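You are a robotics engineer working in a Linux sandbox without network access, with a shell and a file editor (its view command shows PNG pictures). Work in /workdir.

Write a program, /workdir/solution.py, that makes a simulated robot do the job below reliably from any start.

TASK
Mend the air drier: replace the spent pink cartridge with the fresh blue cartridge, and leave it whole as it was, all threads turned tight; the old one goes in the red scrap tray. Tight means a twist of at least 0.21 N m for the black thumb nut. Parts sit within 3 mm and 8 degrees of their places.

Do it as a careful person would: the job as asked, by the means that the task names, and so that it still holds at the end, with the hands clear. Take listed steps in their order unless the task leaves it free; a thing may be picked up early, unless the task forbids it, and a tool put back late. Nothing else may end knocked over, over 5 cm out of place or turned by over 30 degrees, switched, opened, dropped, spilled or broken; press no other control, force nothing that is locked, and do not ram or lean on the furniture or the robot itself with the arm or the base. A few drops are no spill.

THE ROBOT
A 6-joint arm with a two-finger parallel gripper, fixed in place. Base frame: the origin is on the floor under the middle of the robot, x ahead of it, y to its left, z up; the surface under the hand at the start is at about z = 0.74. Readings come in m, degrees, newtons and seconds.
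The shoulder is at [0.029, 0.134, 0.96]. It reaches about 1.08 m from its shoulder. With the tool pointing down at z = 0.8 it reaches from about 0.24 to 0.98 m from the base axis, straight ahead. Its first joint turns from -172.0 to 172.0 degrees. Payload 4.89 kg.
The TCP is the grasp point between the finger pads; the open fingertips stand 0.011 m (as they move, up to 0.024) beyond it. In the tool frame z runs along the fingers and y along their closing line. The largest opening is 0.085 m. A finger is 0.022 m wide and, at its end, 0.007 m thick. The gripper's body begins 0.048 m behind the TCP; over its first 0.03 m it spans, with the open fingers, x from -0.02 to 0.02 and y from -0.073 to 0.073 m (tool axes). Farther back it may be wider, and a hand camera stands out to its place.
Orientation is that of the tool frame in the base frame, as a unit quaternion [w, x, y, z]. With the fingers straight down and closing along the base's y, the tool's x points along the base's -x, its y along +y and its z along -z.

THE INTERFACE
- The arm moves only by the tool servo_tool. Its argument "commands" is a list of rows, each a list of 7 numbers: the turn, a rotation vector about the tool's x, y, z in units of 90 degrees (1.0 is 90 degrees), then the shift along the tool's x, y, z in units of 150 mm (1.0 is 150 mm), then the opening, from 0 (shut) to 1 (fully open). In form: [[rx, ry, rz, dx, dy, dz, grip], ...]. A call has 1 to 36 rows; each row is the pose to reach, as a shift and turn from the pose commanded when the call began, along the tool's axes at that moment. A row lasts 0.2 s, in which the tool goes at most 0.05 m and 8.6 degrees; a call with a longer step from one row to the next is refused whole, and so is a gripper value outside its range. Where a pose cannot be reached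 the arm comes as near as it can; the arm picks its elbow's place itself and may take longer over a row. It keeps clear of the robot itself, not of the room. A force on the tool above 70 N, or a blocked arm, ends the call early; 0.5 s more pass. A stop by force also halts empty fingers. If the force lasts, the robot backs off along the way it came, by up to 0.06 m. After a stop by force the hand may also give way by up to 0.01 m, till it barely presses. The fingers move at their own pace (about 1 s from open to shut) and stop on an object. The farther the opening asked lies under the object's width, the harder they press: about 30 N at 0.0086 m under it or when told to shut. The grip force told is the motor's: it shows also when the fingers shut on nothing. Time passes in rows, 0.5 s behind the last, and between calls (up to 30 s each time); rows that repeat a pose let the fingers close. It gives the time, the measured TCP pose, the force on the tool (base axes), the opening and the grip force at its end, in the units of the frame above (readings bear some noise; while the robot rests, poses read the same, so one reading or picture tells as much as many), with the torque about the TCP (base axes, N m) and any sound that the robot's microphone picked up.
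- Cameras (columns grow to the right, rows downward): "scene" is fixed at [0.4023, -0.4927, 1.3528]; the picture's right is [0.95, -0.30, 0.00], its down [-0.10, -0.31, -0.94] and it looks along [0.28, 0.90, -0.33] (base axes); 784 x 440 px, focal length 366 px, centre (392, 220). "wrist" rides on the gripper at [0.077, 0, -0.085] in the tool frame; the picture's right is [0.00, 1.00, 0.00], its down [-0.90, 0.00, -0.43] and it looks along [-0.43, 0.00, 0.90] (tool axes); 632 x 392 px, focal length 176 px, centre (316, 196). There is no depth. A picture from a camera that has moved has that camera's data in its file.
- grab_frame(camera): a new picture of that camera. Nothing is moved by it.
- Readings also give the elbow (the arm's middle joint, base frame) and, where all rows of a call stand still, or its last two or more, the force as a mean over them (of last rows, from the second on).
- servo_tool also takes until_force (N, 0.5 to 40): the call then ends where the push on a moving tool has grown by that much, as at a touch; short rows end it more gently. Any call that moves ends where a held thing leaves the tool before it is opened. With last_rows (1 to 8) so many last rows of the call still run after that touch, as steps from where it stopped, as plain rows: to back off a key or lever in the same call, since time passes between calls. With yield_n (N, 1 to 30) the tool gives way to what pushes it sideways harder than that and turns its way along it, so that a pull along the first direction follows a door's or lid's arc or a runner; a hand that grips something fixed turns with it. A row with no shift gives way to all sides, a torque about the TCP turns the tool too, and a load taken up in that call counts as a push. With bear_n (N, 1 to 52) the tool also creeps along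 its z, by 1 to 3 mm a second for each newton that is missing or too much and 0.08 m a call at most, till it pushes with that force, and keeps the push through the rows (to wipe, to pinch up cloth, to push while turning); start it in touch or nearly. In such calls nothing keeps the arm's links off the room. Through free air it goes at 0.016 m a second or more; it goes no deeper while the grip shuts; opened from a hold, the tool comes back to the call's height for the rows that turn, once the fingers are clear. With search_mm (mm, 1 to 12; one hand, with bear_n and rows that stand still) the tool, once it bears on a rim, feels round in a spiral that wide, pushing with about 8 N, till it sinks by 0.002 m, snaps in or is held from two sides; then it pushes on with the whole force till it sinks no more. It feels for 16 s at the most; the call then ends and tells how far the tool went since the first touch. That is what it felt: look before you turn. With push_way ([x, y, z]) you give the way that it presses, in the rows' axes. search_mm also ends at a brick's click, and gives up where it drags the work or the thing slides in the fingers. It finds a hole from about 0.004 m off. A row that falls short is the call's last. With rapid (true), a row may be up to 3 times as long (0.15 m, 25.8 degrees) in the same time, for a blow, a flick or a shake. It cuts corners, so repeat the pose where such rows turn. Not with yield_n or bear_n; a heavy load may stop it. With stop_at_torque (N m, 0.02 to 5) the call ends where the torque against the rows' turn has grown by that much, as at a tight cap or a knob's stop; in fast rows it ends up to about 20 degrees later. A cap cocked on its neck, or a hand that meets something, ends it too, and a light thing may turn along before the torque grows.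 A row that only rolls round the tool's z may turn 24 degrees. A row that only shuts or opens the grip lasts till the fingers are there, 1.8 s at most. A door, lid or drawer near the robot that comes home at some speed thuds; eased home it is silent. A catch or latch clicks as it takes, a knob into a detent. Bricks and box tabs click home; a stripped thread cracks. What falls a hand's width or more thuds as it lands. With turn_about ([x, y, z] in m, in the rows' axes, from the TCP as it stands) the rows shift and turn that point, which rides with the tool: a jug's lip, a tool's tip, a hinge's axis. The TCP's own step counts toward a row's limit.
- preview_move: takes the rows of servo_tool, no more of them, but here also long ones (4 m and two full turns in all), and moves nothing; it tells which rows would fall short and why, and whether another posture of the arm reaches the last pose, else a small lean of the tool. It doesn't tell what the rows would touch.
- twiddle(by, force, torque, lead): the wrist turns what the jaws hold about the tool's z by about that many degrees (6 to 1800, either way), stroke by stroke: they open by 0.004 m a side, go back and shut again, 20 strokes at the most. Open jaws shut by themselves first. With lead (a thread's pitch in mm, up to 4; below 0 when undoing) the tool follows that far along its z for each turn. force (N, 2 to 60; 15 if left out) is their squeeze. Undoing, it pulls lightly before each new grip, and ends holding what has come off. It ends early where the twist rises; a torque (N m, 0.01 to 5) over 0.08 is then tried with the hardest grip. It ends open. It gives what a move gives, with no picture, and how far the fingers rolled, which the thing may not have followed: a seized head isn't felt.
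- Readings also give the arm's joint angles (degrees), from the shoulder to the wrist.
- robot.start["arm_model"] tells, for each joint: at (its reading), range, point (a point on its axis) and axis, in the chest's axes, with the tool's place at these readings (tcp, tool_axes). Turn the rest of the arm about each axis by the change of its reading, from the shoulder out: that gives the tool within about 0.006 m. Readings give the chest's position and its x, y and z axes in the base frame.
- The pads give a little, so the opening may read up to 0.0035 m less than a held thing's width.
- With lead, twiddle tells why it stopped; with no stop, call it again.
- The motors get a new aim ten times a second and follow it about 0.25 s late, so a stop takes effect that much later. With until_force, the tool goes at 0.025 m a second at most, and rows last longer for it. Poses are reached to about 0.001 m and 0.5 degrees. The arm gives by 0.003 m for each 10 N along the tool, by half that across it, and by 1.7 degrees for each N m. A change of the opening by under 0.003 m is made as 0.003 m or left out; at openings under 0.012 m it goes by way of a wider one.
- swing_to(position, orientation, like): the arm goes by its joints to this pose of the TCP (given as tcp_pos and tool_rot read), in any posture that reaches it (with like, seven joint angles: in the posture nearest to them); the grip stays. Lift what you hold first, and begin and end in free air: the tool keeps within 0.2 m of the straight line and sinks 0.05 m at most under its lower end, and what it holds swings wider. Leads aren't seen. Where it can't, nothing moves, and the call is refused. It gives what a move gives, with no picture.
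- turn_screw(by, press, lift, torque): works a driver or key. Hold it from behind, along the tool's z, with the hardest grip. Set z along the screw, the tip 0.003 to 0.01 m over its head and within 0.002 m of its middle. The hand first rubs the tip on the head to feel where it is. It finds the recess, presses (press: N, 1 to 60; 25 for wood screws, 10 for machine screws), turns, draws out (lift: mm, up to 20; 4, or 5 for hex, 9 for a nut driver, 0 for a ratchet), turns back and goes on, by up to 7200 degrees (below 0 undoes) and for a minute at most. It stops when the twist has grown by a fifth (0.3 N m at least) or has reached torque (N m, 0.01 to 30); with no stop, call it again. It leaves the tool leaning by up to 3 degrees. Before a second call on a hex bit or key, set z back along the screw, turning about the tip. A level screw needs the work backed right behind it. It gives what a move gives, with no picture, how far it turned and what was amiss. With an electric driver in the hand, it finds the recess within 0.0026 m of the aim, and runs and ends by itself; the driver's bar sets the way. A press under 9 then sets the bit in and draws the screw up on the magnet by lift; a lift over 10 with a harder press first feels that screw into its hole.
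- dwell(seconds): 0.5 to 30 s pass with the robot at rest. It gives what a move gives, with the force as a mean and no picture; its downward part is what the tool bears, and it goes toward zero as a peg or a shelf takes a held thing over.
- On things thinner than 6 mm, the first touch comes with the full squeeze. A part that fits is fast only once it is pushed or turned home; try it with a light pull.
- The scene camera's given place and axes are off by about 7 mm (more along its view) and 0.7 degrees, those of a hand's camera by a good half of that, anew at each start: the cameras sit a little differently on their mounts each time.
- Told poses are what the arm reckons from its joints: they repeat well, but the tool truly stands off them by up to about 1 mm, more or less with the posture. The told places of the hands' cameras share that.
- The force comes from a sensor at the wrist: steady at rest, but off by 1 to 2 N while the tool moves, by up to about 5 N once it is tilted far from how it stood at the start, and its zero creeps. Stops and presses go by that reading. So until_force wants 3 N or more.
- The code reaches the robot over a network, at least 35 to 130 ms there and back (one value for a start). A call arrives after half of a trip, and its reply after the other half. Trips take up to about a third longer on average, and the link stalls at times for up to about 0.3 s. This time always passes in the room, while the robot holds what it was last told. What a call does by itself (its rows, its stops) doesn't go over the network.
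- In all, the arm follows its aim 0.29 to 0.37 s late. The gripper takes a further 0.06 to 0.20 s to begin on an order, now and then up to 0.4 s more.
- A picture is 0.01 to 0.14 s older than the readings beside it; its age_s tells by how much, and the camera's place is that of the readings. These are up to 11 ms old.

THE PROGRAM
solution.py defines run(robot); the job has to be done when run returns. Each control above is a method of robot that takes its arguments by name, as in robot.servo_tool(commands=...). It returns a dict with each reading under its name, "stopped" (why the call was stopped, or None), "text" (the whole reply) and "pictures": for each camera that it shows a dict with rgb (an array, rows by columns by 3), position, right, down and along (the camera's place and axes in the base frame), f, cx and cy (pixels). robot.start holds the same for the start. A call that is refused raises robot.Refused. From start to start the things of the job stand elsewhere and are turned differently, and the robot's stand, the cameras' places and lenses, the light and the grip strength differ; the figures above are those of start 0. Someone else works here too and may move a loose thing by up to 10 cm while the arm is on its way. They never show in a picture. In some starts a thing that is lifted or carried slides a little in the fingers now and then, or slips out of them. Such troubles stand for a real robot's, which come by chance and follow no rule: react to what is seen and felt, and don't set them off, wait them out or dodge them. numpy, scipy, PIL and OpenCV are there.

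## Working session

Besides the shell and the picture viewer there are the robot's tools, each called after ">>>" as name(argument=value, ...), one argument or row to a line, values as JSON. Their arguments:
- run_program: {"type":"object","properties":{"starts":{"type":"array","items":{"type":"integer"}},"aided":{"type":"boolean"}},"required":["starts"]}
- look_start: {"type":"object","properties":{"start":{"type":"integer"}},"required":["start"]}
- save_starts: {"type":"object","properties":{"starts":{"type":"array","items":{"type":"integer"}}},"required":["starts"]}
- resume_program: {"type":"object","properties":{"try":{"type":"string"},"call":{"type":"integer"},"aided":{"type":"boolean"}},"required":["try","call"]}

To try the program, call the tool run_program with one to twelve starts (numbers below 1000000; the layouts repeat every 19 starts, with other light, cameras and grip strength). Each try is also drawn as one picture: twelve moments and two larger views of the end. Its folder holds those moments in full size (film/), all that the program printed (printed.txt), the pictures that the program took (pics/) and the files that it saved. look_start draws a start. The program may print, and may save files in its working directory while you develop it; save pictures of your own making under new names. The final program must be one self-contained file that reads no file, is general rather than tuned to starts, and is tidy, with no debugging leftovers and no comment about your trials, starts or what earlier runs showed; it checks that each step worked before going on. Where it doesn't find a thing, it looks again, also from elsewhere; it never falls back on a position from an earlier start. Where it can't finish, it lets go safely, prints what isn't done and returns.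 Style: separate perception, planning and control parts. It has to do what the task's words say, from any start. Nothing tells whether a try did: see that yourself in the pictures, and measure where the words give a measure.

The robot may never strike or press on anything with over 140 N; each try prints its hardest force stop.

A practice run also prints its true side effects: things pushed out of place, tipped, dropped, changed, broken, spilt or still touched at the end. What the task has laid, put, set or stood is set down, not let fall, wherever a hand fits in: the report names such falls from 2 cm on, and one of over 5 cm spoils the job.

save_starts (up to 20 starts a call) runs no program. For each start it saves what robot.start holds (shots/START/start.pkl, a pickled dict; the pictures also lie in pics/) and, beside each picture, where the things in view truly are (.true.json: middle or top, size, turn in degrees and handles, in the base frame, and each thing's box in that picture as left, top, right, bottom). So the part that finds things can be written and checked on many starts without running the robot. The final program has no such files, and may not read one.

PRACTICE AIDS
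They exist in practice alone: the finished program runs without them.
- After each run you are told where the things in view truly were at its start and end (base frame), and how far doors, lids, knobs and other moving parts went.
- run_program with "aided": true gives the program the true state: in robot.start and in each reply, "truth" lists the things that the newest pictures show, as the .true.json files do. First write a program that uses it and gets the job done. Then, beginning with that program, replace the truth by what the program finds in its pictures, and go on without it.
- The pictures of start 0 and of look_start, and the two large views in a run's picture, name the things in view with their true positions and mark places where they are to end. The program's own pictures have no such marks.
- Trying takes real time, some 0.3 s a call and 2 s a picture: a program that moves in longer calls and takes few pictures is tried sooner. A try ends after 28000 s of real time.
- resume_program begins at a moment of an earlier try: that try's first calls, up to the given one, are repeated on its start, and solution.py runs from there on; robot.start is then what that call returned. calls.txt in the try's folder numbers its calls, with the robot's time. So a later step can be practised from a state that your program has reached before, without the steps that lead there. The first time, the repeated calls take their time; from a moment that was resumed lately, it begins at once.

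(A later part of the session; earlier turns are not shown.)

View /tmp/m_scene0.png

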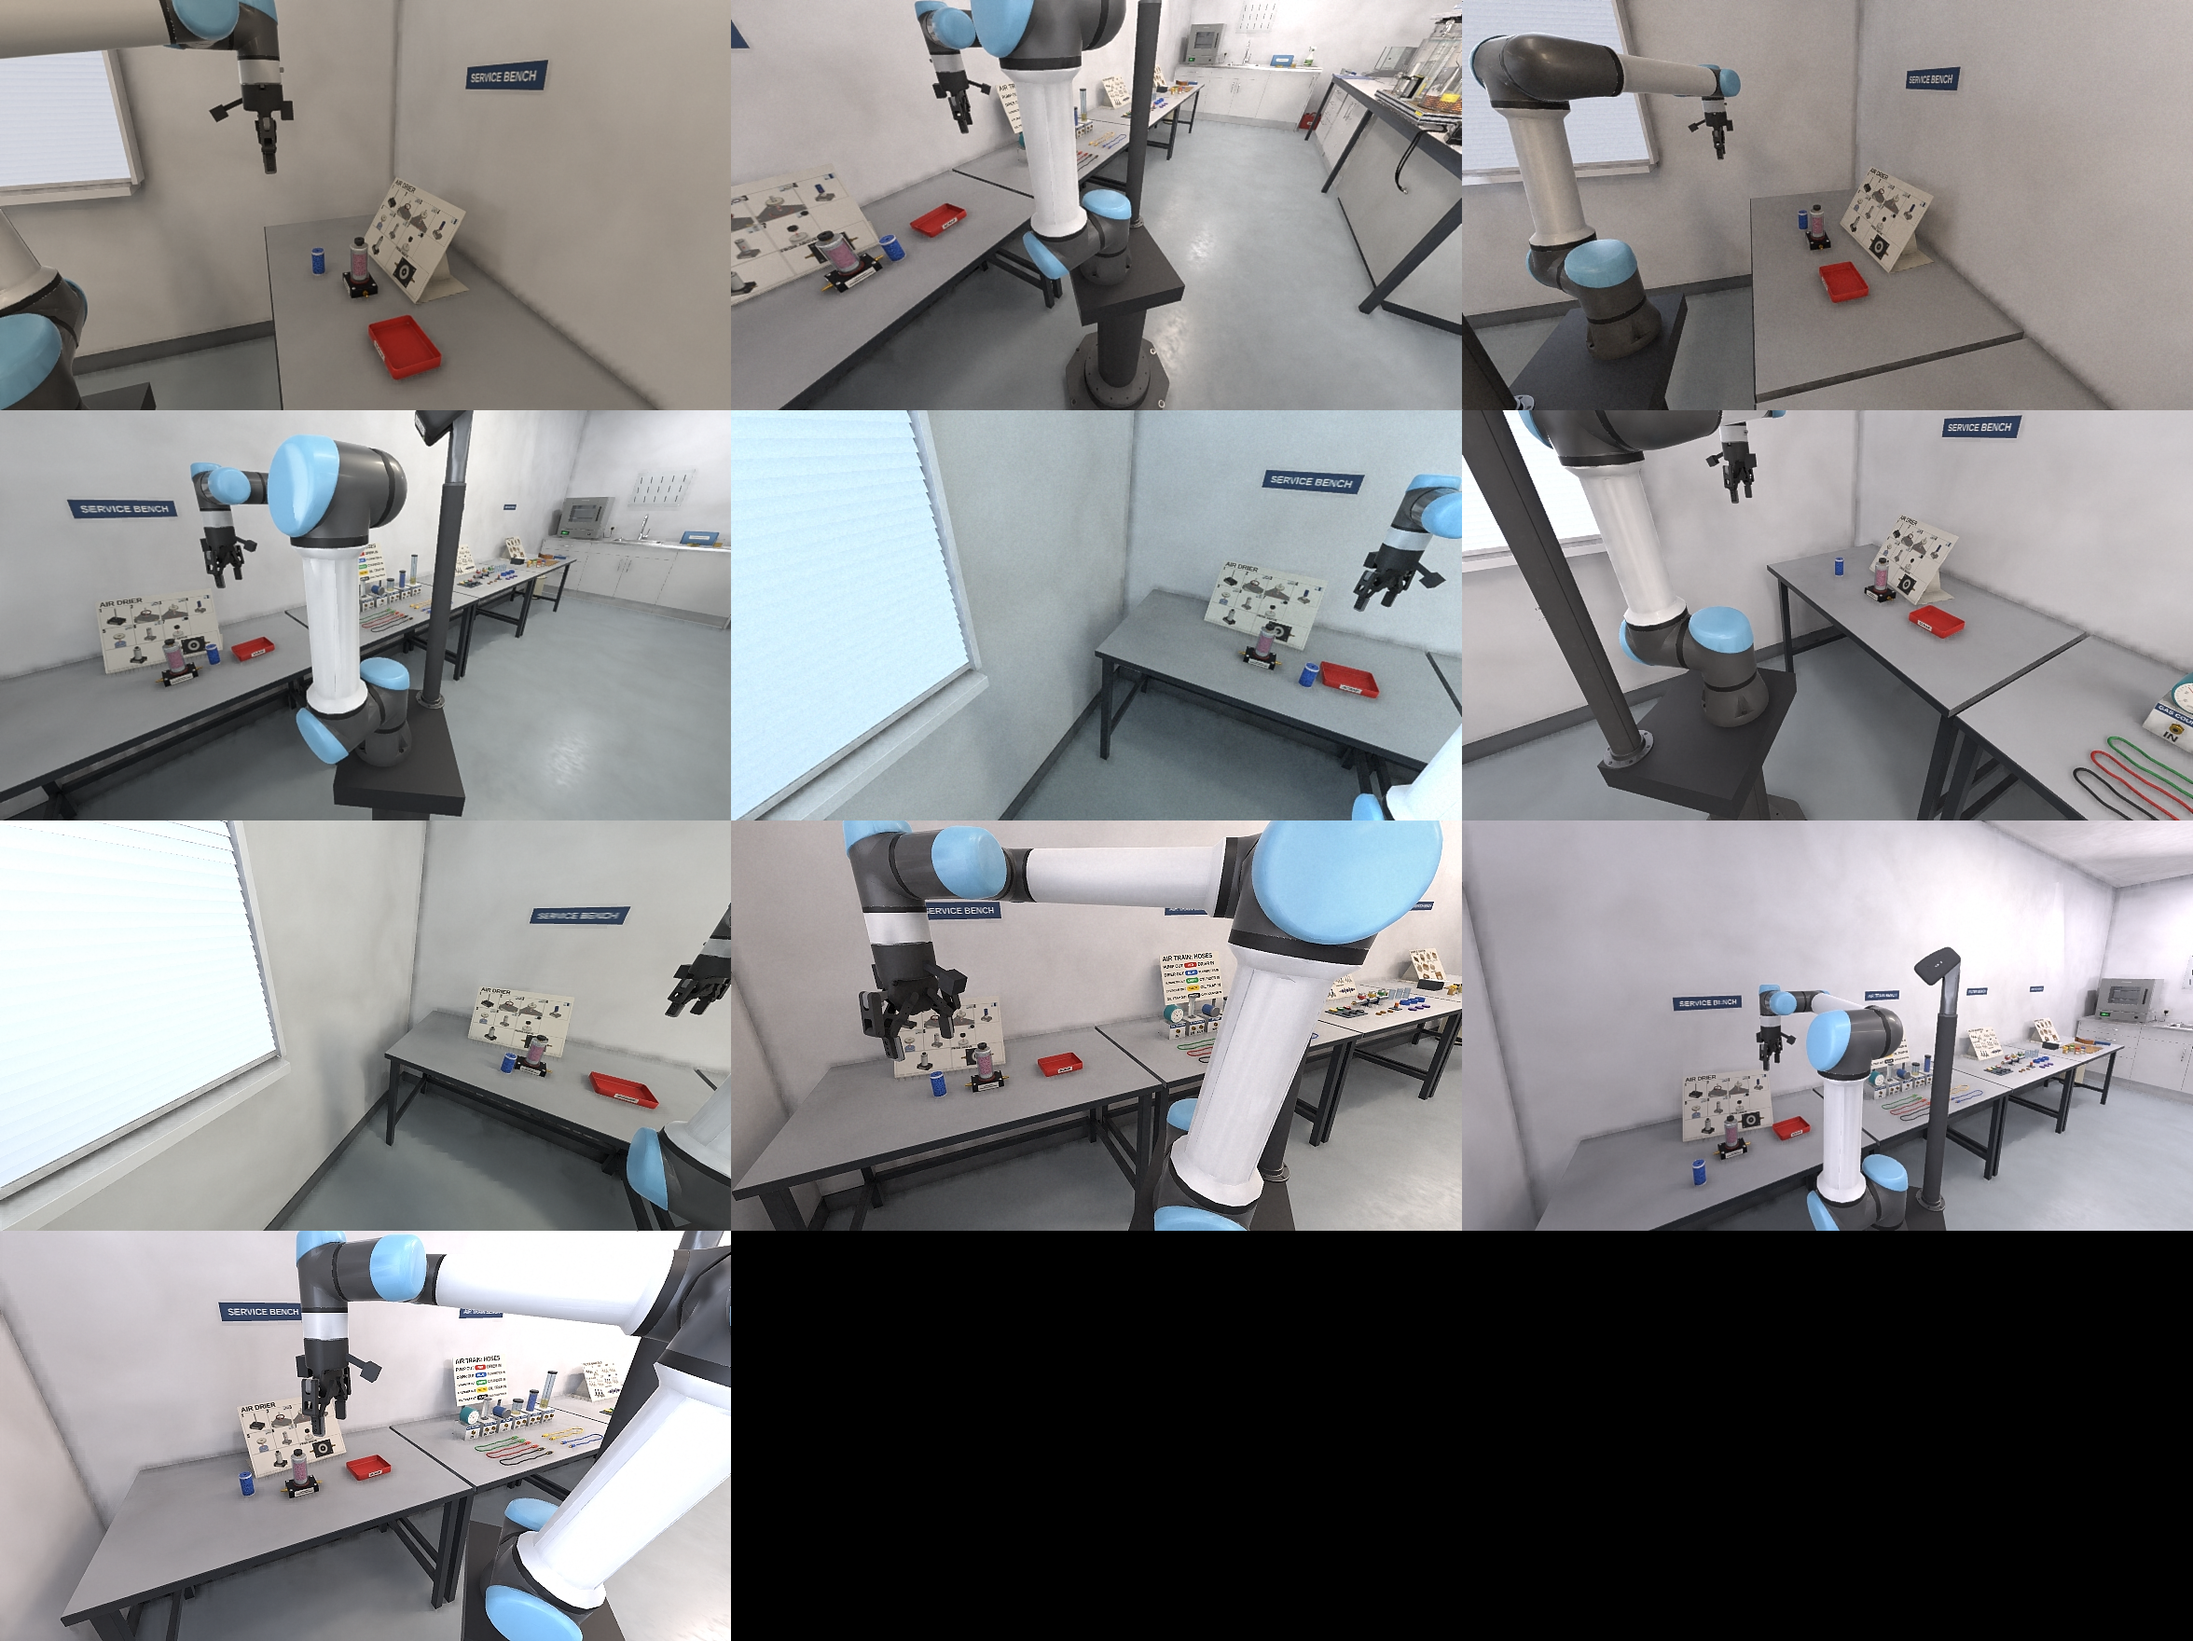

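View /tmp/m_wrist0.png

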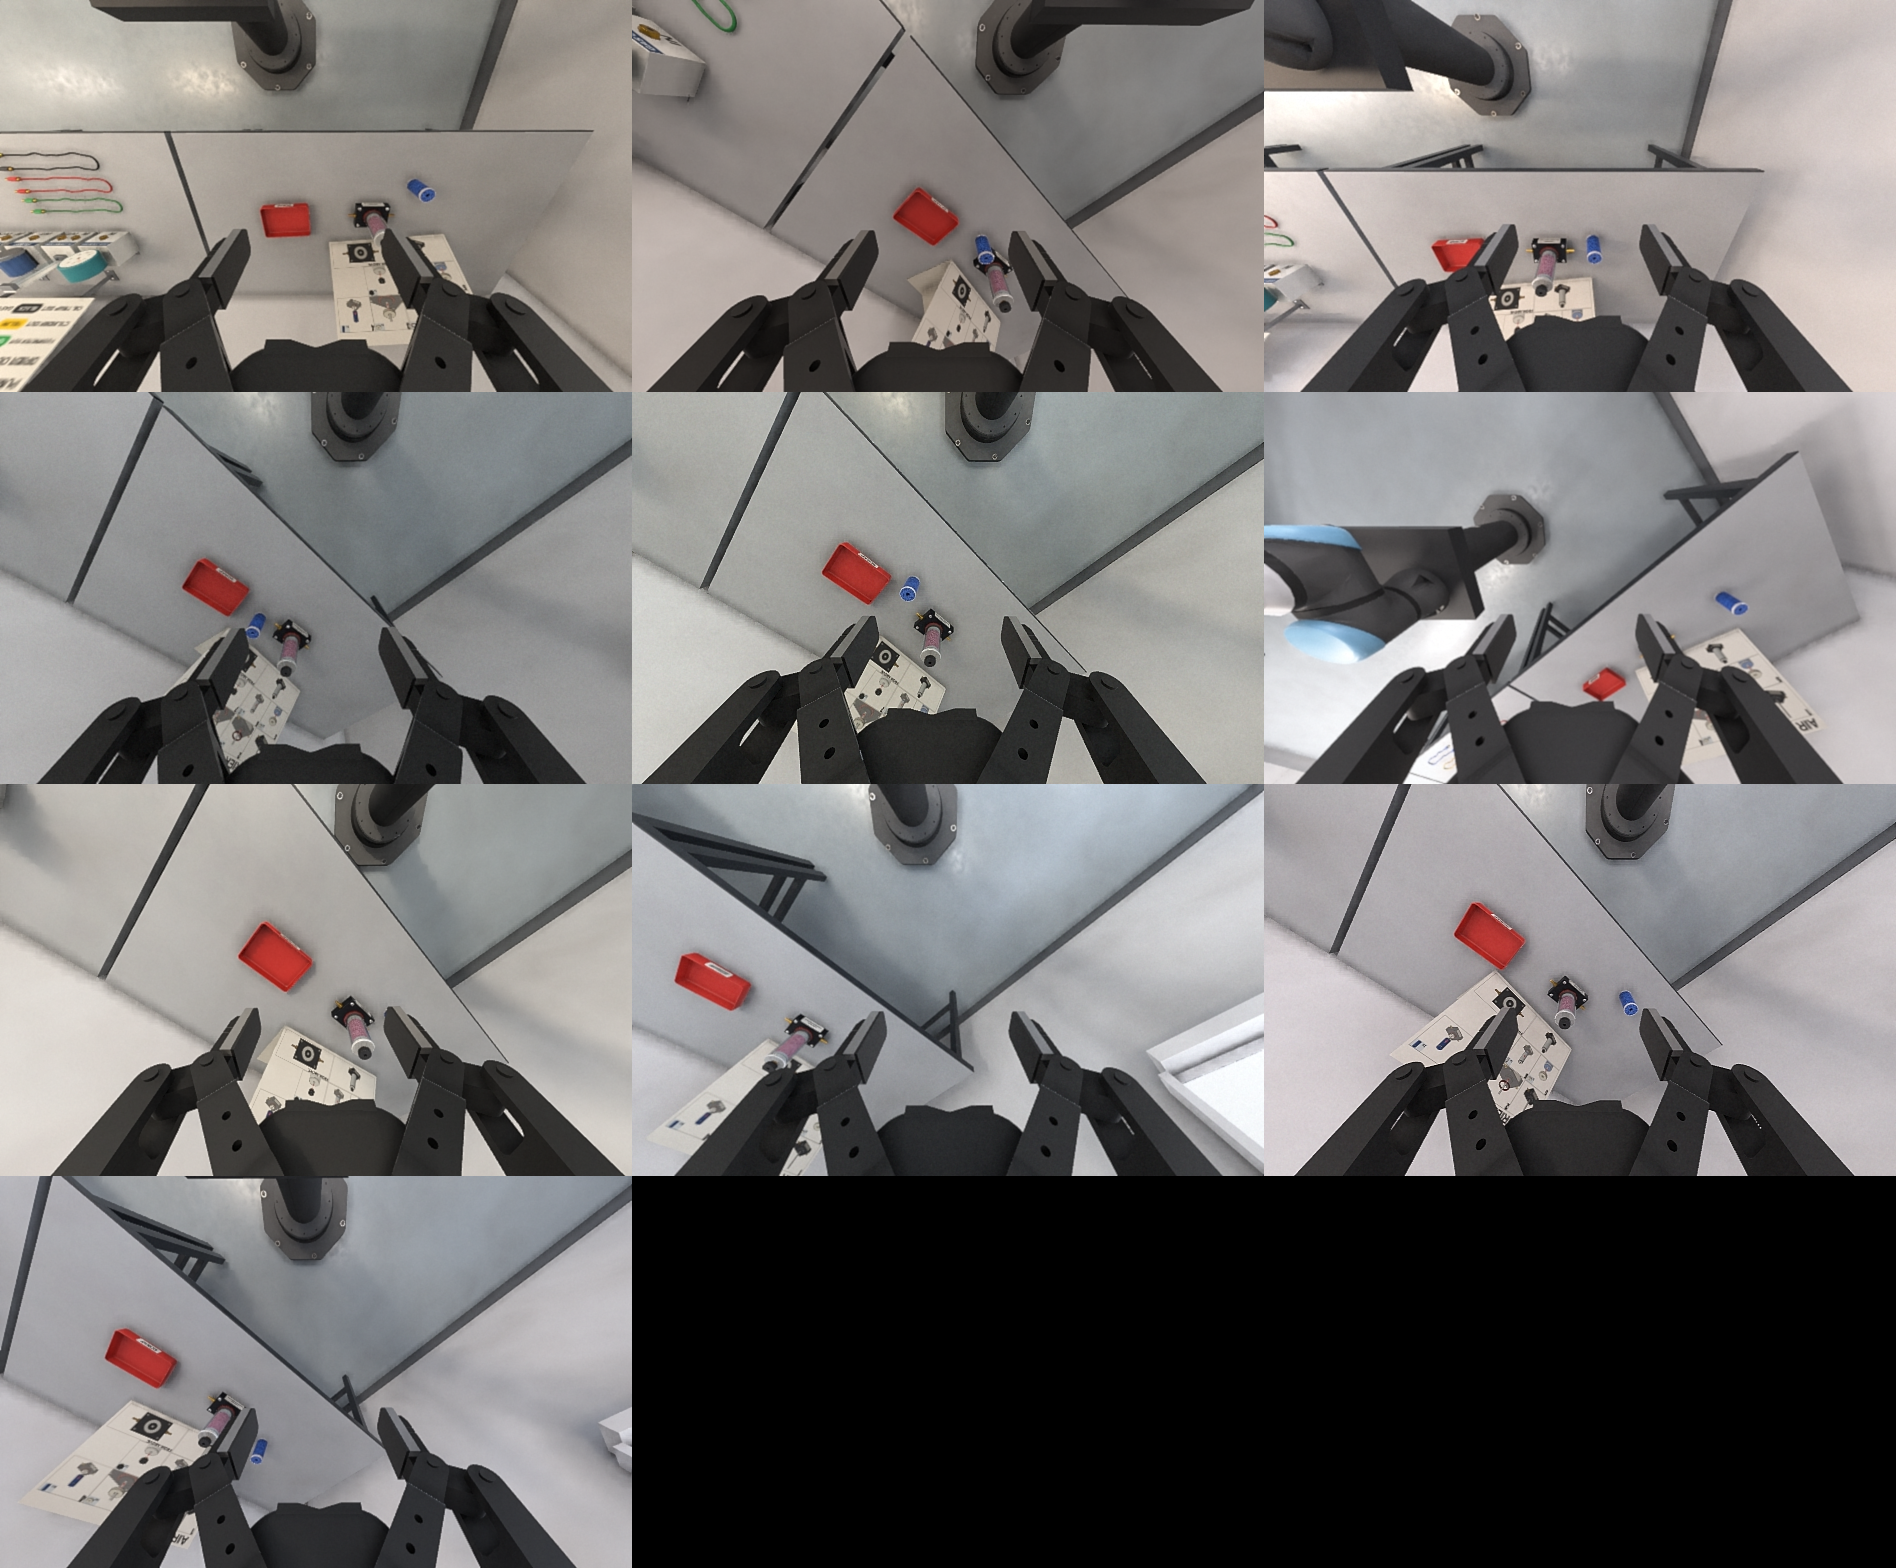

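```bash
cd /workdir; python3 -c "
import pickle,json
import numpy as np
from scipy.spatial.transform import Rotation as R
for i in range(19):
    s=pickle.load(open(f'shots/{i}/start.pkl','rb'))
    q=s['tool_rot']; Rm=R.from_quat([q[1],q[2],q[3],q[0]]).as_matrix()
    p=s['pictures']['wrist']
    print(i,np.round(Rm.T@(p['position']-s['tcp_pos']),4),np.round(Rm.T@p['along'],3),np.round(Rm.T@p['right'],3),p['f'],p['rgb'].shape,s['pictures']['scene']['rgb'].shape)
"
cat > solution.py <<'E'
import numpy as np
from scipy.spatial.transform import Rotation as Rot
def qm(q): return Rot.from_quat([q[1],q[2],q[3],q[0]]).as_matrix()
def mq(R):
    q=Rot.from_matrix(R).as_quat(); return [float(q[3]),float(q[0]),float(q[1]),float(q[2])]
def down(yaw,tilt=0):
    R=Rot.from_euler('z',yaw,degrees=True).as_matrix()@Rot.from_euler('y',-tilt,degrees=True).as_matrix()@np.diag([-1.,1,-1])
    return R
class A:
    def __init__(s,r):
        s.r=r; s.last=r.start; s.p=np.array(r.start['tcp_pos']); s.R=qm(r.start['tool_rot']); s.g=1
    def go(s,p,R,g=None,step=0.04,**k):
        if g is not None: s.g=g
        d=s.R.T@(np.array(p)-s.p); rv=Rot.from_matrix(s.R.T@R).as_rotvec(degrees=True)
        n=int(max(1,np.ceil(np.linalg.norm(d)/step),np.ceil(np.linalg.norm(rv)/8)))
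        rows=[[*(rv*i/n/90),*(d*i/n/.15),s.g] for i in list(range(1,n+1))+[n,n]]
        s.last=s.r.servo_tool(commands=[[float(x) for x in r] for r in rows],**k)
        s.p=np.array(p);s.R=R
        print(s.last['text'])
        return s.last
def run(robot):
    T={t['name']:t for t in robot.start['truth']}
    print(T)
    a=A(robot)
    c=np.array(T['black thumb nut']['centre'])
    yaw=T['black thumb nut']['yaw']+90
    f=np.array([np.cos(np.radians(yaw)),np.sin(np.radians(yaw)),0]); l=np.array([-f[1],f[0],0]); z=np.array([0,0,1.])
    for p,R in [(c+z*.15,down(yaw)),(c+z*.06,down(yaw)),(c+z*.03,down(yaw)),(c+z*.06+f*.06,down(yaw)),(c+z*.06+f*.06+l*.08,down(yaw)),(c+z*.06+f*.06-l*.08,down(yaw)),(c+z*.06-f*.1,down(yaw)),(c-z*.03-f*.08,down(yaw)),(c-z*.08-f*.07,down(yaw,30)),(c+z*.1-f*.1,down(yaw,0))]:
        r=a.go(p,R)
        print(list(r.keys()),list(r['pictures'].keys()))
        r=robot.grab_frame(camera='wrist')
        print(r.get('truth'))
E
```

```text
0 [ 0.0766  0.0004 -0.0849] [-0.43  -0.001  0.903] [0.001 1.    0.001] 175.6 (392, 632, 3) (440, 784, 3)
1 [ 0.0765 -0.0006 -0.0851] [-0.43   0.001  0.903] [-0.     1.    -0.001] 175.6 (392, 632, 3) (440, 784, 3)
2 [ 0.0761  0.0003 -0.0852] [-0.429 -0.     0.903] [0.002 1.    0.001] 175.6 (392, 632, 3) (440, 784, 3)
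3 [ 0.0773 -0.0002 -0.0848] [-0.431  0.001  0.902] [ 0.001  1.    -0.   ] 175.6 (392, 632, 3) (440, 784, 3)
4 [ 0.0761  0.0004 -0.0853] [-0.43  -0.002  0.903] [-0.002  1.     0.002] 175.6 (392, 632, 3) (440, 784, 3)
5 [ 0.0763 -0.0003 -0.0853] [-0.43   0.001  0.903] [ 0.  1. -0.] 175.6 (392, 632, 3) (440, 784, 3)
6 [ 0.0765  0.0001 -0.0847] [-0.432  0.     0.902] [-0.001  1.    -0.   ] 175.6 (392, 632, 3) (440, 784, 3)
7 [ 0.077   0.0007 -0.085 ] [-0.431  0.     0.902] [0.002 1.    0.   ] 175.6 (392, 632, 3) (440, 784, 3)
8 [ 0.0763 -0.0001 -0.0848] [-0.431 -0.001  0.902] [-0.002  1.    -0.   ] 175.6 (392, 632, 3) (440, 784, 3)
9 [ 0.0764  0.0005 -0.085 ] [-0.431 -0.     0.902] [0.001 1.    0.001] 175.6 (392, 632, 3) (440, 784, 3)
10 [ 0.0777  0.     -0.085 ] [-0.43   0.     0.903] [-0.001  1.    -0.001] 175.6 (392, 632, 3) (440, 784, 3)
11 [ 0.0766  0.0008 -0.0852] [-0.431 -0.     0.902] [0. 1. 0.] 175.6 (392, 632, 3) (440, 784, 3)
12 [ 0.0773  0.0002 -0.0848] [-0.43   0.001  0.903] [ 0.002  1.    -0.   ] 175.6 (392, 632, 3) (440, 784, 3)
13 [ 0.0763 -0.0004 -0.0851] [-0.431 -0.001  0.903] [-0.     1.     0.002] 175.6 (392, 632, 3) (440, 784, 3)
14 [ 0.0771 -0.0008 -0.0852] [-0.43  -0.     0.903] [0. 1. 0.] 175.6 (392, 632, 3) (440, 784, 3)
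15 [ 0.0758  0.0004 -0.085 ] [-0.43   0.001  0.903] [ 0.  1. -0.] 175.6 (392, 632, 3) (440, 784, 3)
16 [ 0.0772 -0.0007 -0.0848] [-0.43  -0.001  0.903] [0.    1.    0.001] 175.6 (392, 632, 3) (440, 784, 3)
17 [ 0.0767 -0.0003 -0.0849] [-0.43   0.     0.903] [ 0.  1. -0.] 175.6 (392, 632, 3) (440, 784, 3)
18 [ 0.0776  0.0001 -0.0851] [-0.431 -0.     0.902] [-0.001  1.    -0.   ] 175.6 (392, 632, 3) (440, 784, 3)
```

>>> run_program(
  starts=[0],
  aided=true,
)

```text
start 0: the program ran to its end; ended at 19 s after 20 calls; force stops 0; side effects: none; picture: runs/002_start0/film.png
truly, at the start (base frame, m): red bowl seal middle [0.668, 0.41, 0.77], turned -90.0 degrees; fresh blue cartridge middle [0.562, 0.534, 0.782], turned 79.0 degrees; clear drier hood middle [0.668, 0.41, 0.828], turned -90.0 degrees; black thumb nut middle [0.668, 0.41, 0.895], turned -90.0 degrees; spent pink cartridge middle [0.668, 0.41, 0.828], turned -90.0 degrees; drier scrap top [0.688, 0.12, 0.744], turned -87.0 degrees
truly, at the end (base frame, m): red bowl seal middle [0.668, 0.41, 0.77], turned -90.0 degrees; fresh blue cartridge middle [0.562, 0.534, 0.782], turned 79.0 degrees; clear drier hood middle [0.668, 0.41, 0.828], turned -90.0 degrees; black thumb nut middle [0.668, 0.41, 0.895], turned -90.0 degrees; spent pink cartridge middle [0.668, 0.41, 0.828], turned -90.0 degrees; drier scrap top [0.688, 0.12, 0.744], turned -87.0 degrees; leaflet middle [0.87, 0.489, 0.873], turned -85.0 degrees; red scrap tray middle [0.688, 0.12, 0.755], turned -87.0 degrees
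: 0, 'foot_top_z': [0.885, 0.905]}, {'name': 'spent pink cartridge', 'centre': [0.668, 0.41, 0.828], 'size': [0.042, 0.042, 0.084], 'yaw': -90.0, 'tilt': 0, 'foot_top_z': [0.786, 0.87]}, {'name': 'drier scrap', 'top': [0.688, 0.12, 0.744], 'size': [0.154, 0.114], 'yaw': -87.0}, {'name': 'leaflet', 'centre': [0.87, 0.489, 0.873], 'size': [0.42, 0.193, 0.265], 'yaw': -85.0, 'tilt': 0, 'foot_top_z': [0.74, 1.005]}, {'name': 'red scrap tray', 'centre': [0.688, 0.12, 0.755], 'size': [0.16, 0.12, 0.03], 'yaw': -87.0, 'tilt': 0, 'foot_top_z': [0.74, 0.77]}]
t: 18.8
tcp_pos: [0.567, 0.4099, 0.9952]
tool_rot: [0.002, -0.002, 1.0, 0.0]
ft_force: [0.4, 0.3, 0.2]
mean force: [-0.47, 0.37, 0.46]
moment: [-0.03, 0.05, -0.02]
grip_width: 0.0853
finger_force: 0.1
joint angles: [27.1, 22.5, 0.0, 84.6, 107.3, 90.1, 26.9]
elbow: [0.2021, 0.0801, 1.3528]
joints allow a turn about the tool's z of: [140.0, -200.0]
chest position: [-0.0, 0.0001, 0.9599]
chest axes: [[1.0, 0.0, 0.0], [0.0, 1.0, 0.0], [0.0, 0.0, 1.0]]
['stopped', 'text', 't', 'tcp_pos', 'tool_rot', 'ft_force', 'mean force', 'moment', 'grip_width', 'finger_force', 'joint angles', 'elbow', "joints allow a turn about the tool's z of", 'chest position', 'chest axes', 'truth', 'pictures'] []
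[{'name': 'red bowl seal', 'centre': [0.668, 0.41, 0.77], 'size': [0.058, 0.058, 0.004], 'yaw': -90.0, 'tilt': 0, 'foot_top_z': [0.768, 0.772]}, {'name': 'felt pad', 'centre': [0.668, 0.41, 0.781], 'size': [0.042, 0.042, 0.009], 'yaw': -90.0, 'tilt': 0, 'foot_top_z': [0.777, 0.786]}, {'name': 'fresh blue cartridge', 'centre': [0.562, 0.534, 0.782], 'size': [0.042, 0.042, 0.084], 'yaw': 79.0, 'tilt': 0, 'foot_top_z': [0.74, 0.824]}, {'name': 'clear drier hood', 'centre': [0.668, 0.41, 0.828], 'size': [0.056, 0.056, 0.113], 'yaw': -90.0, 'tilt': 0, 'foot_top_z': [0.772, 0.885]}, {'name': 'black thumb nut', 'centre': [0.668, 0.41, 0.895], 'size': [0.032, 0.032, 0.02], 'yaw': -90.0, 'tilt': 0, 'foot_top_z': [0.885, 0.905]}, {'name': 'spent pink cartridge', 'centre': [0.668, 0.41, 0.828], 'size': [0.042, 0.042, 0.084], 'yaw': -90.0, 'tilt': 0, 'foot_top_z': [0.786, 0.87]}, {'name': 'drier scrap', 'top': [0.688, 0.12, 0.744], 'size': [0.154, 0.114], 'yaw': -87.0}, {'name': 'leaflet', 'centre': [0.87, 0.489, 0.873], 'size': [0.42, 0.193, 0.265], 'yaw': -85.0, 'tilt': 0, 'foot_top_z': [0.74, 1.005]}, {'name': 'red scrap tray', 'centre': [0.688, 0.12, 0.755], 'size': [0.16, 0.12, 0.03], 'yaw': -87.0, 'tilt': 0, 'foot_top_z': [0.74, 0.77]}]
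```

```bash
cd /workdir; ls -R runs/002_start0 | head -80; cat runs/002_start0/calls.txt; head -c 2500 runs/002_start0/printed.txt
cat > mont.py <<'E'
import sys,glob
from PIL import Image,ImageDraw
out=sys.argv[1]; cols=int(sys.argv[2]); sc=float(sys.argv[3]); fs=sys.argv[4:]
crop=None
if fs[0].startswith('crop='): crop=tuple(map(int,fs[0][5:].split(','))); fs=fs[1:]
ims=[Image.open(f).convert('RGB') for f in fs]
if crop: ims=[i.crop(crop) for i in ims]
ims=[i.resize((int(i.width*sc),int(i.height*sc)),Image.LANCZOS) for i in ims]
w=max(i.width for i in ims);h=max(i.height for i in ims)
M=Image.new('RGB',(w*cols,h*((len(ims)+cols-1)//cols)))
for j,im in enumerate(ims):
    ImageDraw.Draw(im).text((3,3),'/'.join(fs[j].split('/')[-3:]).replace('pics/',''),fill=(255,255,0))
    M.paste(im,((j%cols)*w,(j//cols)*h))
M.save(out)
E
python3 mont.py /tmp/a.png 3 1 runs/002_start0/pics/*wrist.png
```

```text
runs/002_start0:
calls.txt
film
film.png
pics
printed.txt
solution.py

runs/002_start0/film:
00_0s.png
01_0s.png
02_6s.png
03_6s.png
04_6s.png
05_11s.png
06_11s.png
07_17s.png
08_17s.png
09_17s.png
10_19s.png
11_19s.png

runs/002_start0/pics:
000_scene.json
000_scene.png
000_wrist.json
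000_wrist.png
002_wrist.json
002_wrist.png
004_wrist.json
004_wrist.png
007_wrist.json
007_wrist.png
009_wrist.json
009_wrist.png
011_wrist.json
011_wrist.png
014_wrist.json
014_wrist.png
016_wrist.json
016_wrist.png
018_wrist.json
018_wrist.png
021_wrist.json
021_wrist.png
023_wrist.json
023_wrist.png
1 2.8 s servo_tool
2 2.9 s grab_frame
3 4.5 s servo_tool
4 4.6 s grab_frame
5 5.8 s servo_tool
6 5.9 s grab_frame
7 7.3 s servo_tool
8 7.3 s grab_frame
9 9.0 s servo_tool
10 9.0 s grab_frame
11 11.0 s servo_tool
12 11.1 s grab_frame
13 13.1 s servo_tool
14 13.2 s grab_frame
15 14.8 s servo_tool
16 14.9 s grab_frame
17 16.7 s servo_tool
18 16.8 s grab_frame
19 18.8 s servo_tool
20 18.8 s grab_frame
{'red bowl seal': {'name': 'red bowl seal', 'centre': [0.668, 0.41, 0.77], 'size': [0.058, 0.058, 0.004], 'yaw': -90.0, 'tilt': 0, 'foot_top_z': [0.768, 0.772]}, 'fresh blue cartridge': {'name': 'fresh blue cartridge', 'centre': [0.562, 0.534, 0.782], 'size': [0.042, 0.042, 0.084], 'yaw': 79.0, 'tilt': 0, 'foot_top_z': [0.74, 0.824]}, 'clear drier hood': {'name': 'clear drier hood', 'centre': [0.668, 0.41, 0.828], 'size': [0.056, 0.056, 0.113], 'yaw': -90.0, 'tilt': 0, 'foot_top_z': [0.772, 0.885]}, 'black thumb nut': {'name': 'black thumb nut', 'centre': [0.668, 0.41, 0.895], 'size': [0.032, 0.032, 0.02], 'yaw': -90.0, 'tilt': 0, 'foot_top_z': [0.885, 0.905]}, 'spent pink cartridge': {'name': 'spent pink cartridge', 'centre': [0.668, 0.41, 0.828], 'size': [0.042, 0.042, 0.084], 'yaw': -90.0, 'tilt': 0, 'foot_top_z': [0.786, 0.87]}, 'drier scrap': {'name': 'drier scrap', 'top': [0.688, 0.12, 0.744], 'size': [0.154, 0.114], 'yaw': -87.0}}
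t: 2.8
tcp_pos: [0.6674, 0.41, 1.0443]
tool_rot: [0.001, 0.0, 1.0, 0.0]
ft_force: [0.5, 0.1, 0.0]
mean force: [0.51, 0.74, 0.34]
moment: [-0.01, 0.05, -0.01]
grip_width: 0.0853
finger_force: 0.2
joint angles: [23.5, 32.7, 0.0, 61.9, 94.6, 90.1, 23.5]
elbow: [0.268, 0.0981, 1.3179]
joints allow a turn about the tool's z of: [150.0, -190.0]
chest position: [-0.0, 0.0001, 0.9599]
chest axes: [[1.0, 0.0, 0.0], [0.0, 1.0, 0.0], [0.0, 0.0, 1.0]]
['stopped', 'text', 't', 'tcp_pos', 'tool_rot', 'ft_force', 'mean force', 'moment', 'grip_width', 'finger_force', 'joint angles', 'elbow', "joints allow a turn about the tool's z of", 'chest position', 'chest axes', 'truth', 'pictures'] []
[{'name': 'red bowl seal', 'centre': [0.668, 0.41, 0.77], 'size': [0.058, 0.058, 0.004], 'yaw': -90.0, 'tilt': 0, 'foot_top_z': [0.768, 0.772]}, {'name': 'fresh blue cartridge', 'centre': [0.562, 0.534, 0.782], 'size': [0.042, 0.042, 0.084], 'yaw': 79.0, 'tilt': 0, 'foot_top_z': [0.74, 0.824]}, {'name': 'clear drier hood', 'centre': [0.668, 0.41, 0.828], 'size': [0.056, 0.056, 0.113], 'yaw': -90.0, 'tilt': 0, 'foot_top_z': [0.772, 0.885]}, {'name': 'black thumb nut', 'centre': [0.668, 0.41, 0.895], 'size': [0.032, 0.032, 0.02], 'yaw': -90.0, 'tilt': 0, 'foot_top_z': [0.885, 0.905]}, {'name': 'spent pink cartridge', 'centre': [0.668, 0.41, 0.828], 'size': [0.042, 0.042, 0.084], 'yaw': -90.0, 'tilt': 0, 'foot_top_z': [0.786, 0.87]}, {'name': 'drier scrap', 'top': [0.688, 0.12, 0.744], 'size': [0.154, 0.114], 'yaw': -87.0}, {'name': 'leaflet', 'centre': [
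```

View /tmp/a.png

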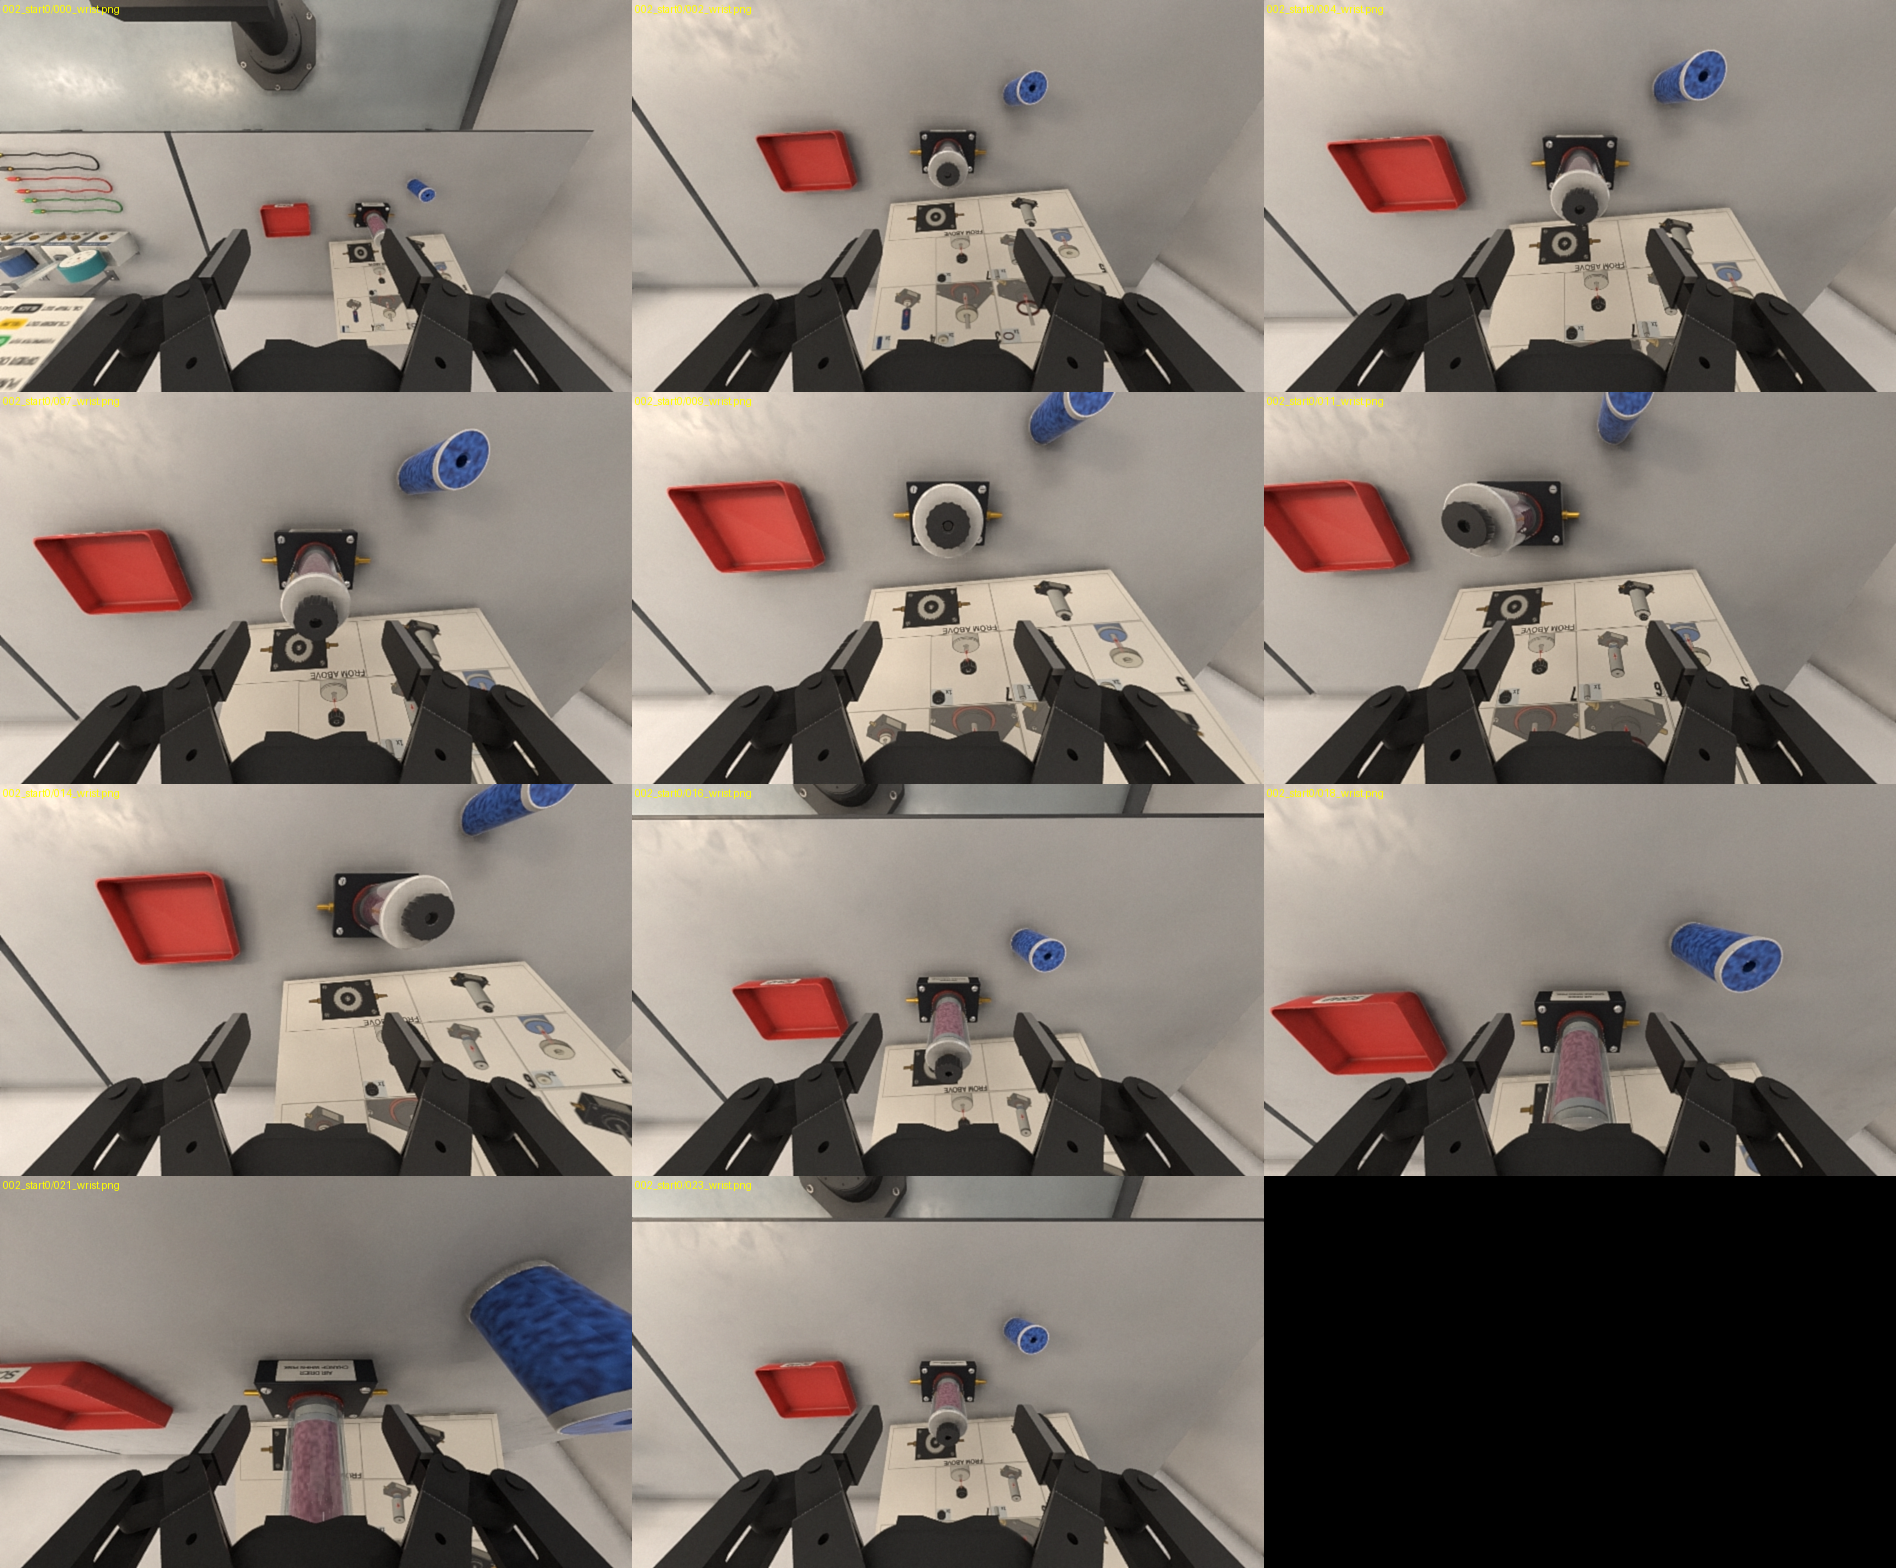

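```bash
cd /workdir; cat > base.py <<'E'
import numpy as np
from scipy.spatial.transform import Rotation as Rot
def qm(q): return Rot.from_quat([q[1],q[2],q[3],q[0]]).as_matrix()
def down(yaw,tilt=0):
    R=Rot.from_euler('z',yaw,degrees=True).as_matrix()@Rot.from_euler('y',-tilt,degrees=True).as_matrix()@np.diag([-1.,1,-1])
    return R
def brief(r):
    return ' | '.join(l for l in r['text'].split('\n') if not l.startswith(('chest','elbow','joint')))
class A:
    def __init__(s,r):
        s.r=r; s.last=r.start; s.sync(r.start); s.g=r.start['grip_width']/.085 if r.start['finger_force']<3 else 0; s.g=min(s.g,1)
    def sync(s,r):
        s.last=r; s.p=np.array(r['tcp_pos']); s.R=qm(r['tool_rot'])
    def go(s,p,R=None,g=None,step=0.04,hold=2,**k):
        if R is None: R=s.R
        if g is not None: s.g=g
        d=s.R.T@(np.array(p)-s.p); rv=Rot.from_matrix(s.R.T@R).as_rotvec(degrees=True)
        n=int(max(1,np.ceil(np.linalg.norm(d)/step),np.ceil(np.linalg.norm(rv)/8)))
        rows=[[*(rv*i/n/90),*(d*i/n/.15),s.g] for i in list(range(1,n+1))+[n]*hold]
        s.last=s.r.servo_tool(commands=[[float(x) for x in r] for r in rows],**k)
        s.p=np.array(p);s.R=R
        if s.last['stopped']: s.sync(s.last)
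        print('go',np.round(p,4),brief(s.last))
        return s.last
    def grip(s,g):
        s.g=g
        s.last=s.r.servo_tool(commands=[[0,0,0,0,0,0,g]]*3); print('grip',brief(s.last))
    def pic(s,c='wrist'):
        r=s.r.grab_frame(camera=c)
        print('   truth',[(t['name'],t.get('centre'),t.get('yaw'),t.get('tilt')) for t in r.get('truth',[]) if t['name'] not in('leaflet','drier scrap','red scrap tray')])
        return r
E
cat base.py > solution.py; cat >> solution.py <<'E'
def run(robot):
    T={t['name']:t for t in robot.start['truth']}
    a=A(robot)
    c=np.array(T['black thumb nut']['centre'])
    yaw=T['black thumb nut']['yaw']+90
    f=np.array([np.cos(np.radians(yaw)),np.sin(np.radians(yaw)),0]); l=np.array([-f[1],f[0],0]); z=np.array([0,0,1.])
    a.go(c+z*.2+l*.08+f*.1,down(yaw,30)); a.pic()
    a.go(c+z*.14+l*.16+f*.17,down(yaw,40)); a.pic()
    a.go(c+z*.14+l*.0+f*.17,down(yaw,40)); a.pic()
    a.go(c+z*.14,down(yaw))
    a.go(c+z*.03,down(yaw),g=.6)
    a.go(c+z*.008,down(yaw),step=.01); a.pic()
    for i in range(4):
        r=robot.twiddle(by=-1800,force=20,lead=-1.0); print(r['text']); a.sync(r); a.pic()
        if r['finger_force']>3: break
    a.g=0
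    a.go(a.p+z*.04,step=.01); a.pic()
E
```

```text
(no output)
```

>>> run_program(
  starts=[0],
  aided=true,
)

```text
start 0: the program ran to its end; ended at 207 s after 18 calls; force stops 0; side effects: drier nut is still touched; picture: runs/003_start0/film.png
truly, at the start (base frame, m): red bowl seal middle [0.668, 0.41, 0.77], turned -90.0 degrees; fresh blue cartridge middle [0.562, 0.534, 0.782], turned 79.0 degrees; clear drier hood middle [0.668, 0.41, 0.828], turned -90.0 degrees; black thumb nut middle [0.668, 0.41, 0.895], turned -90.0 degrees; spent pink cartridge middle [0.668, 0.41, 0.828], turned -90.0 degrees; drier scrap top [0.688, 0.12, 0.744], turned -87.0 degrees
truly, at the end (base frame, m): red bowl seal middle [0.668, 0.41, 0.77], turned -90.0 degrees; fresh blue cartridge middle [0.562, 0.534, 0.782], turned 79.0 degrees; clear drier hood middle [0.668, 0.41, 0.828], turned -90.0 degrees; black thumb nut middle [0.668, 0.411, 0.948], turned 80.0 degrees; spent pink cartridge middle [0.668, 0.41, 0.828], turned -90.0 degrees; drier scrap top [0.688, 0.12, 0.744], turned -87.0 degrees; leaflet middle [0.87, 0.489, 0.873], turned -85.0 degrees; red scrap tray middle [0.688, 0.12, 0.755], turned -87.0 degrees
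ngles: [23.2, 36.9, 0.0, 74.8, 111.9, 89.3, -146.7]
elbow: [0.2921, 0.1069, 1.3]
chest position: [-0.0, 0.0001, 0.9599]
chest axes: [[1.0, 0.0, 0.0], [0.0, 1.0, 0.0], [0.0, 0.0, 1.0]]
fingers rolled: -890.0
strokes: 6
   truth [('red bowl seal', [0.668, 0.41, 0.77], -90.0, 0), ('fresh blue cartridge', [0.562, 0.534, 0.782], 79.0, 0), ('clear drier hood', [0.668, 0.41, 0.828], -90.0, 0), ('black thumb nut', [0.668, 0.41, 0.898], 80.0, 0), ('spent pink cartridge', [0.668, 0.41, 0.828], -90.0, 0)]
t: 144.3
tcp_pos: [0.6676, 0.4104, 0.9162]
tool_rot: [0.002, 0.996, -0.084, -0.003]
ft_force: [-0.2, 0.2, 0.0]
mean force: [-0.34, 0.31, -0.05]
moment: [-0.03, -0.04, 0.01]
grip_width: 0.0477
finger_force: 0.0
joint angles: [23.5, 37.1, 0.0, 73.8, 110.5, 90.1, -146.9]
elbow: [0.2921, 0.1089, 1.2989]
chest position: [-0.0, 0.0001, 0.9599]
chest axes: [[1.0, 0.0, 0.0], [0.0, 1.0, 0.0], [0.0, 0.0, 1.0]]
fingers rolled: -720.0
strokes: 5
   truth [('red bowl seal', [0.668, 0.41, 0.77], -90.0, 0), ('fresh blue cartridge', [0.562, 0.534, 0.782], 79.0, 0), ('clear drier hood', [0.668, 0.41, 0.828], -90.0, 0), ('black thumb nut', [0.668, 0.41, 0.9], 81.0, 0), ('spent pink cartridge', [0.668, 0.41, 0.828], -90.0, 0)]
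t: 204.4
tcp_pos: [0.6681, 0.4103, 0.9239]
tool_rot: [-0.001, 0.996, -0.084, -0.003]
ft_force: [-0.4, 0.8, -0.6]
moment: [-0.11, -0.06, -0.01]
grip_width: 0.0319
finger_force: 30.0
joint angles: [23.4, 36.7, 0.0, 73.4, 109.9, 89.8, -146.9]
elbow: [0.2899, 0.1072, 1.3012]
chest position: [-0.0, 0.0001, 0.9599]
chest axes: [[1.0, 0.0, 0.0], [0.0, 1.0, 0.0], [0.0, 0.0, 1.0]]
fingers rolled: -720.0
strokes: 5
stopped: it has come off its thread and is still held
   truth [('red bowl seal', [0.668, 0.41, 0.77], -90.0, 0), ('fresh blue cartridge', [0.562, 0.534, 0.782], 79.0, 0), ('clear drier hood', [0.668, 0.41, 0.828], -90.0, 0), ('black thumb nut', [0.668, 0.41, 0.908], 80.0, 1), ('spent pink cartridge', [0.668, 0.41, 0.828], -90.0, 0)]
go [0.6681 0.4103 0.9639] t: 206.5 | tcp_pos: [0.6684, 0.4105, 0.9638] | tool_rot: [-0.001, 0.996, -0.084, -0.003] | ft_force: [-0.2, 0.5, -0.2] | mean force: [-0.33, 0.43, -0.29] | moment: [-0.08, -0.04, -0.02] | grip_width: 0.0319 | finger_force: 29.5
   truth [('red bowl seal', [0.668, 0.41, 0.77], -90.0, 0), ('fresh blue cartridge', [0.562, 0.534, 0.782], 79.0, 0), ('clear drier hood', [0.668, 0.41, 0.828], -90.0, 0), ('black thumb nut', [0.668, 0.411, 0.948], 80.0, 1), ('spent pink cartridge', [0.668, 0.41, 0.828], -90.0, 0)]
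```

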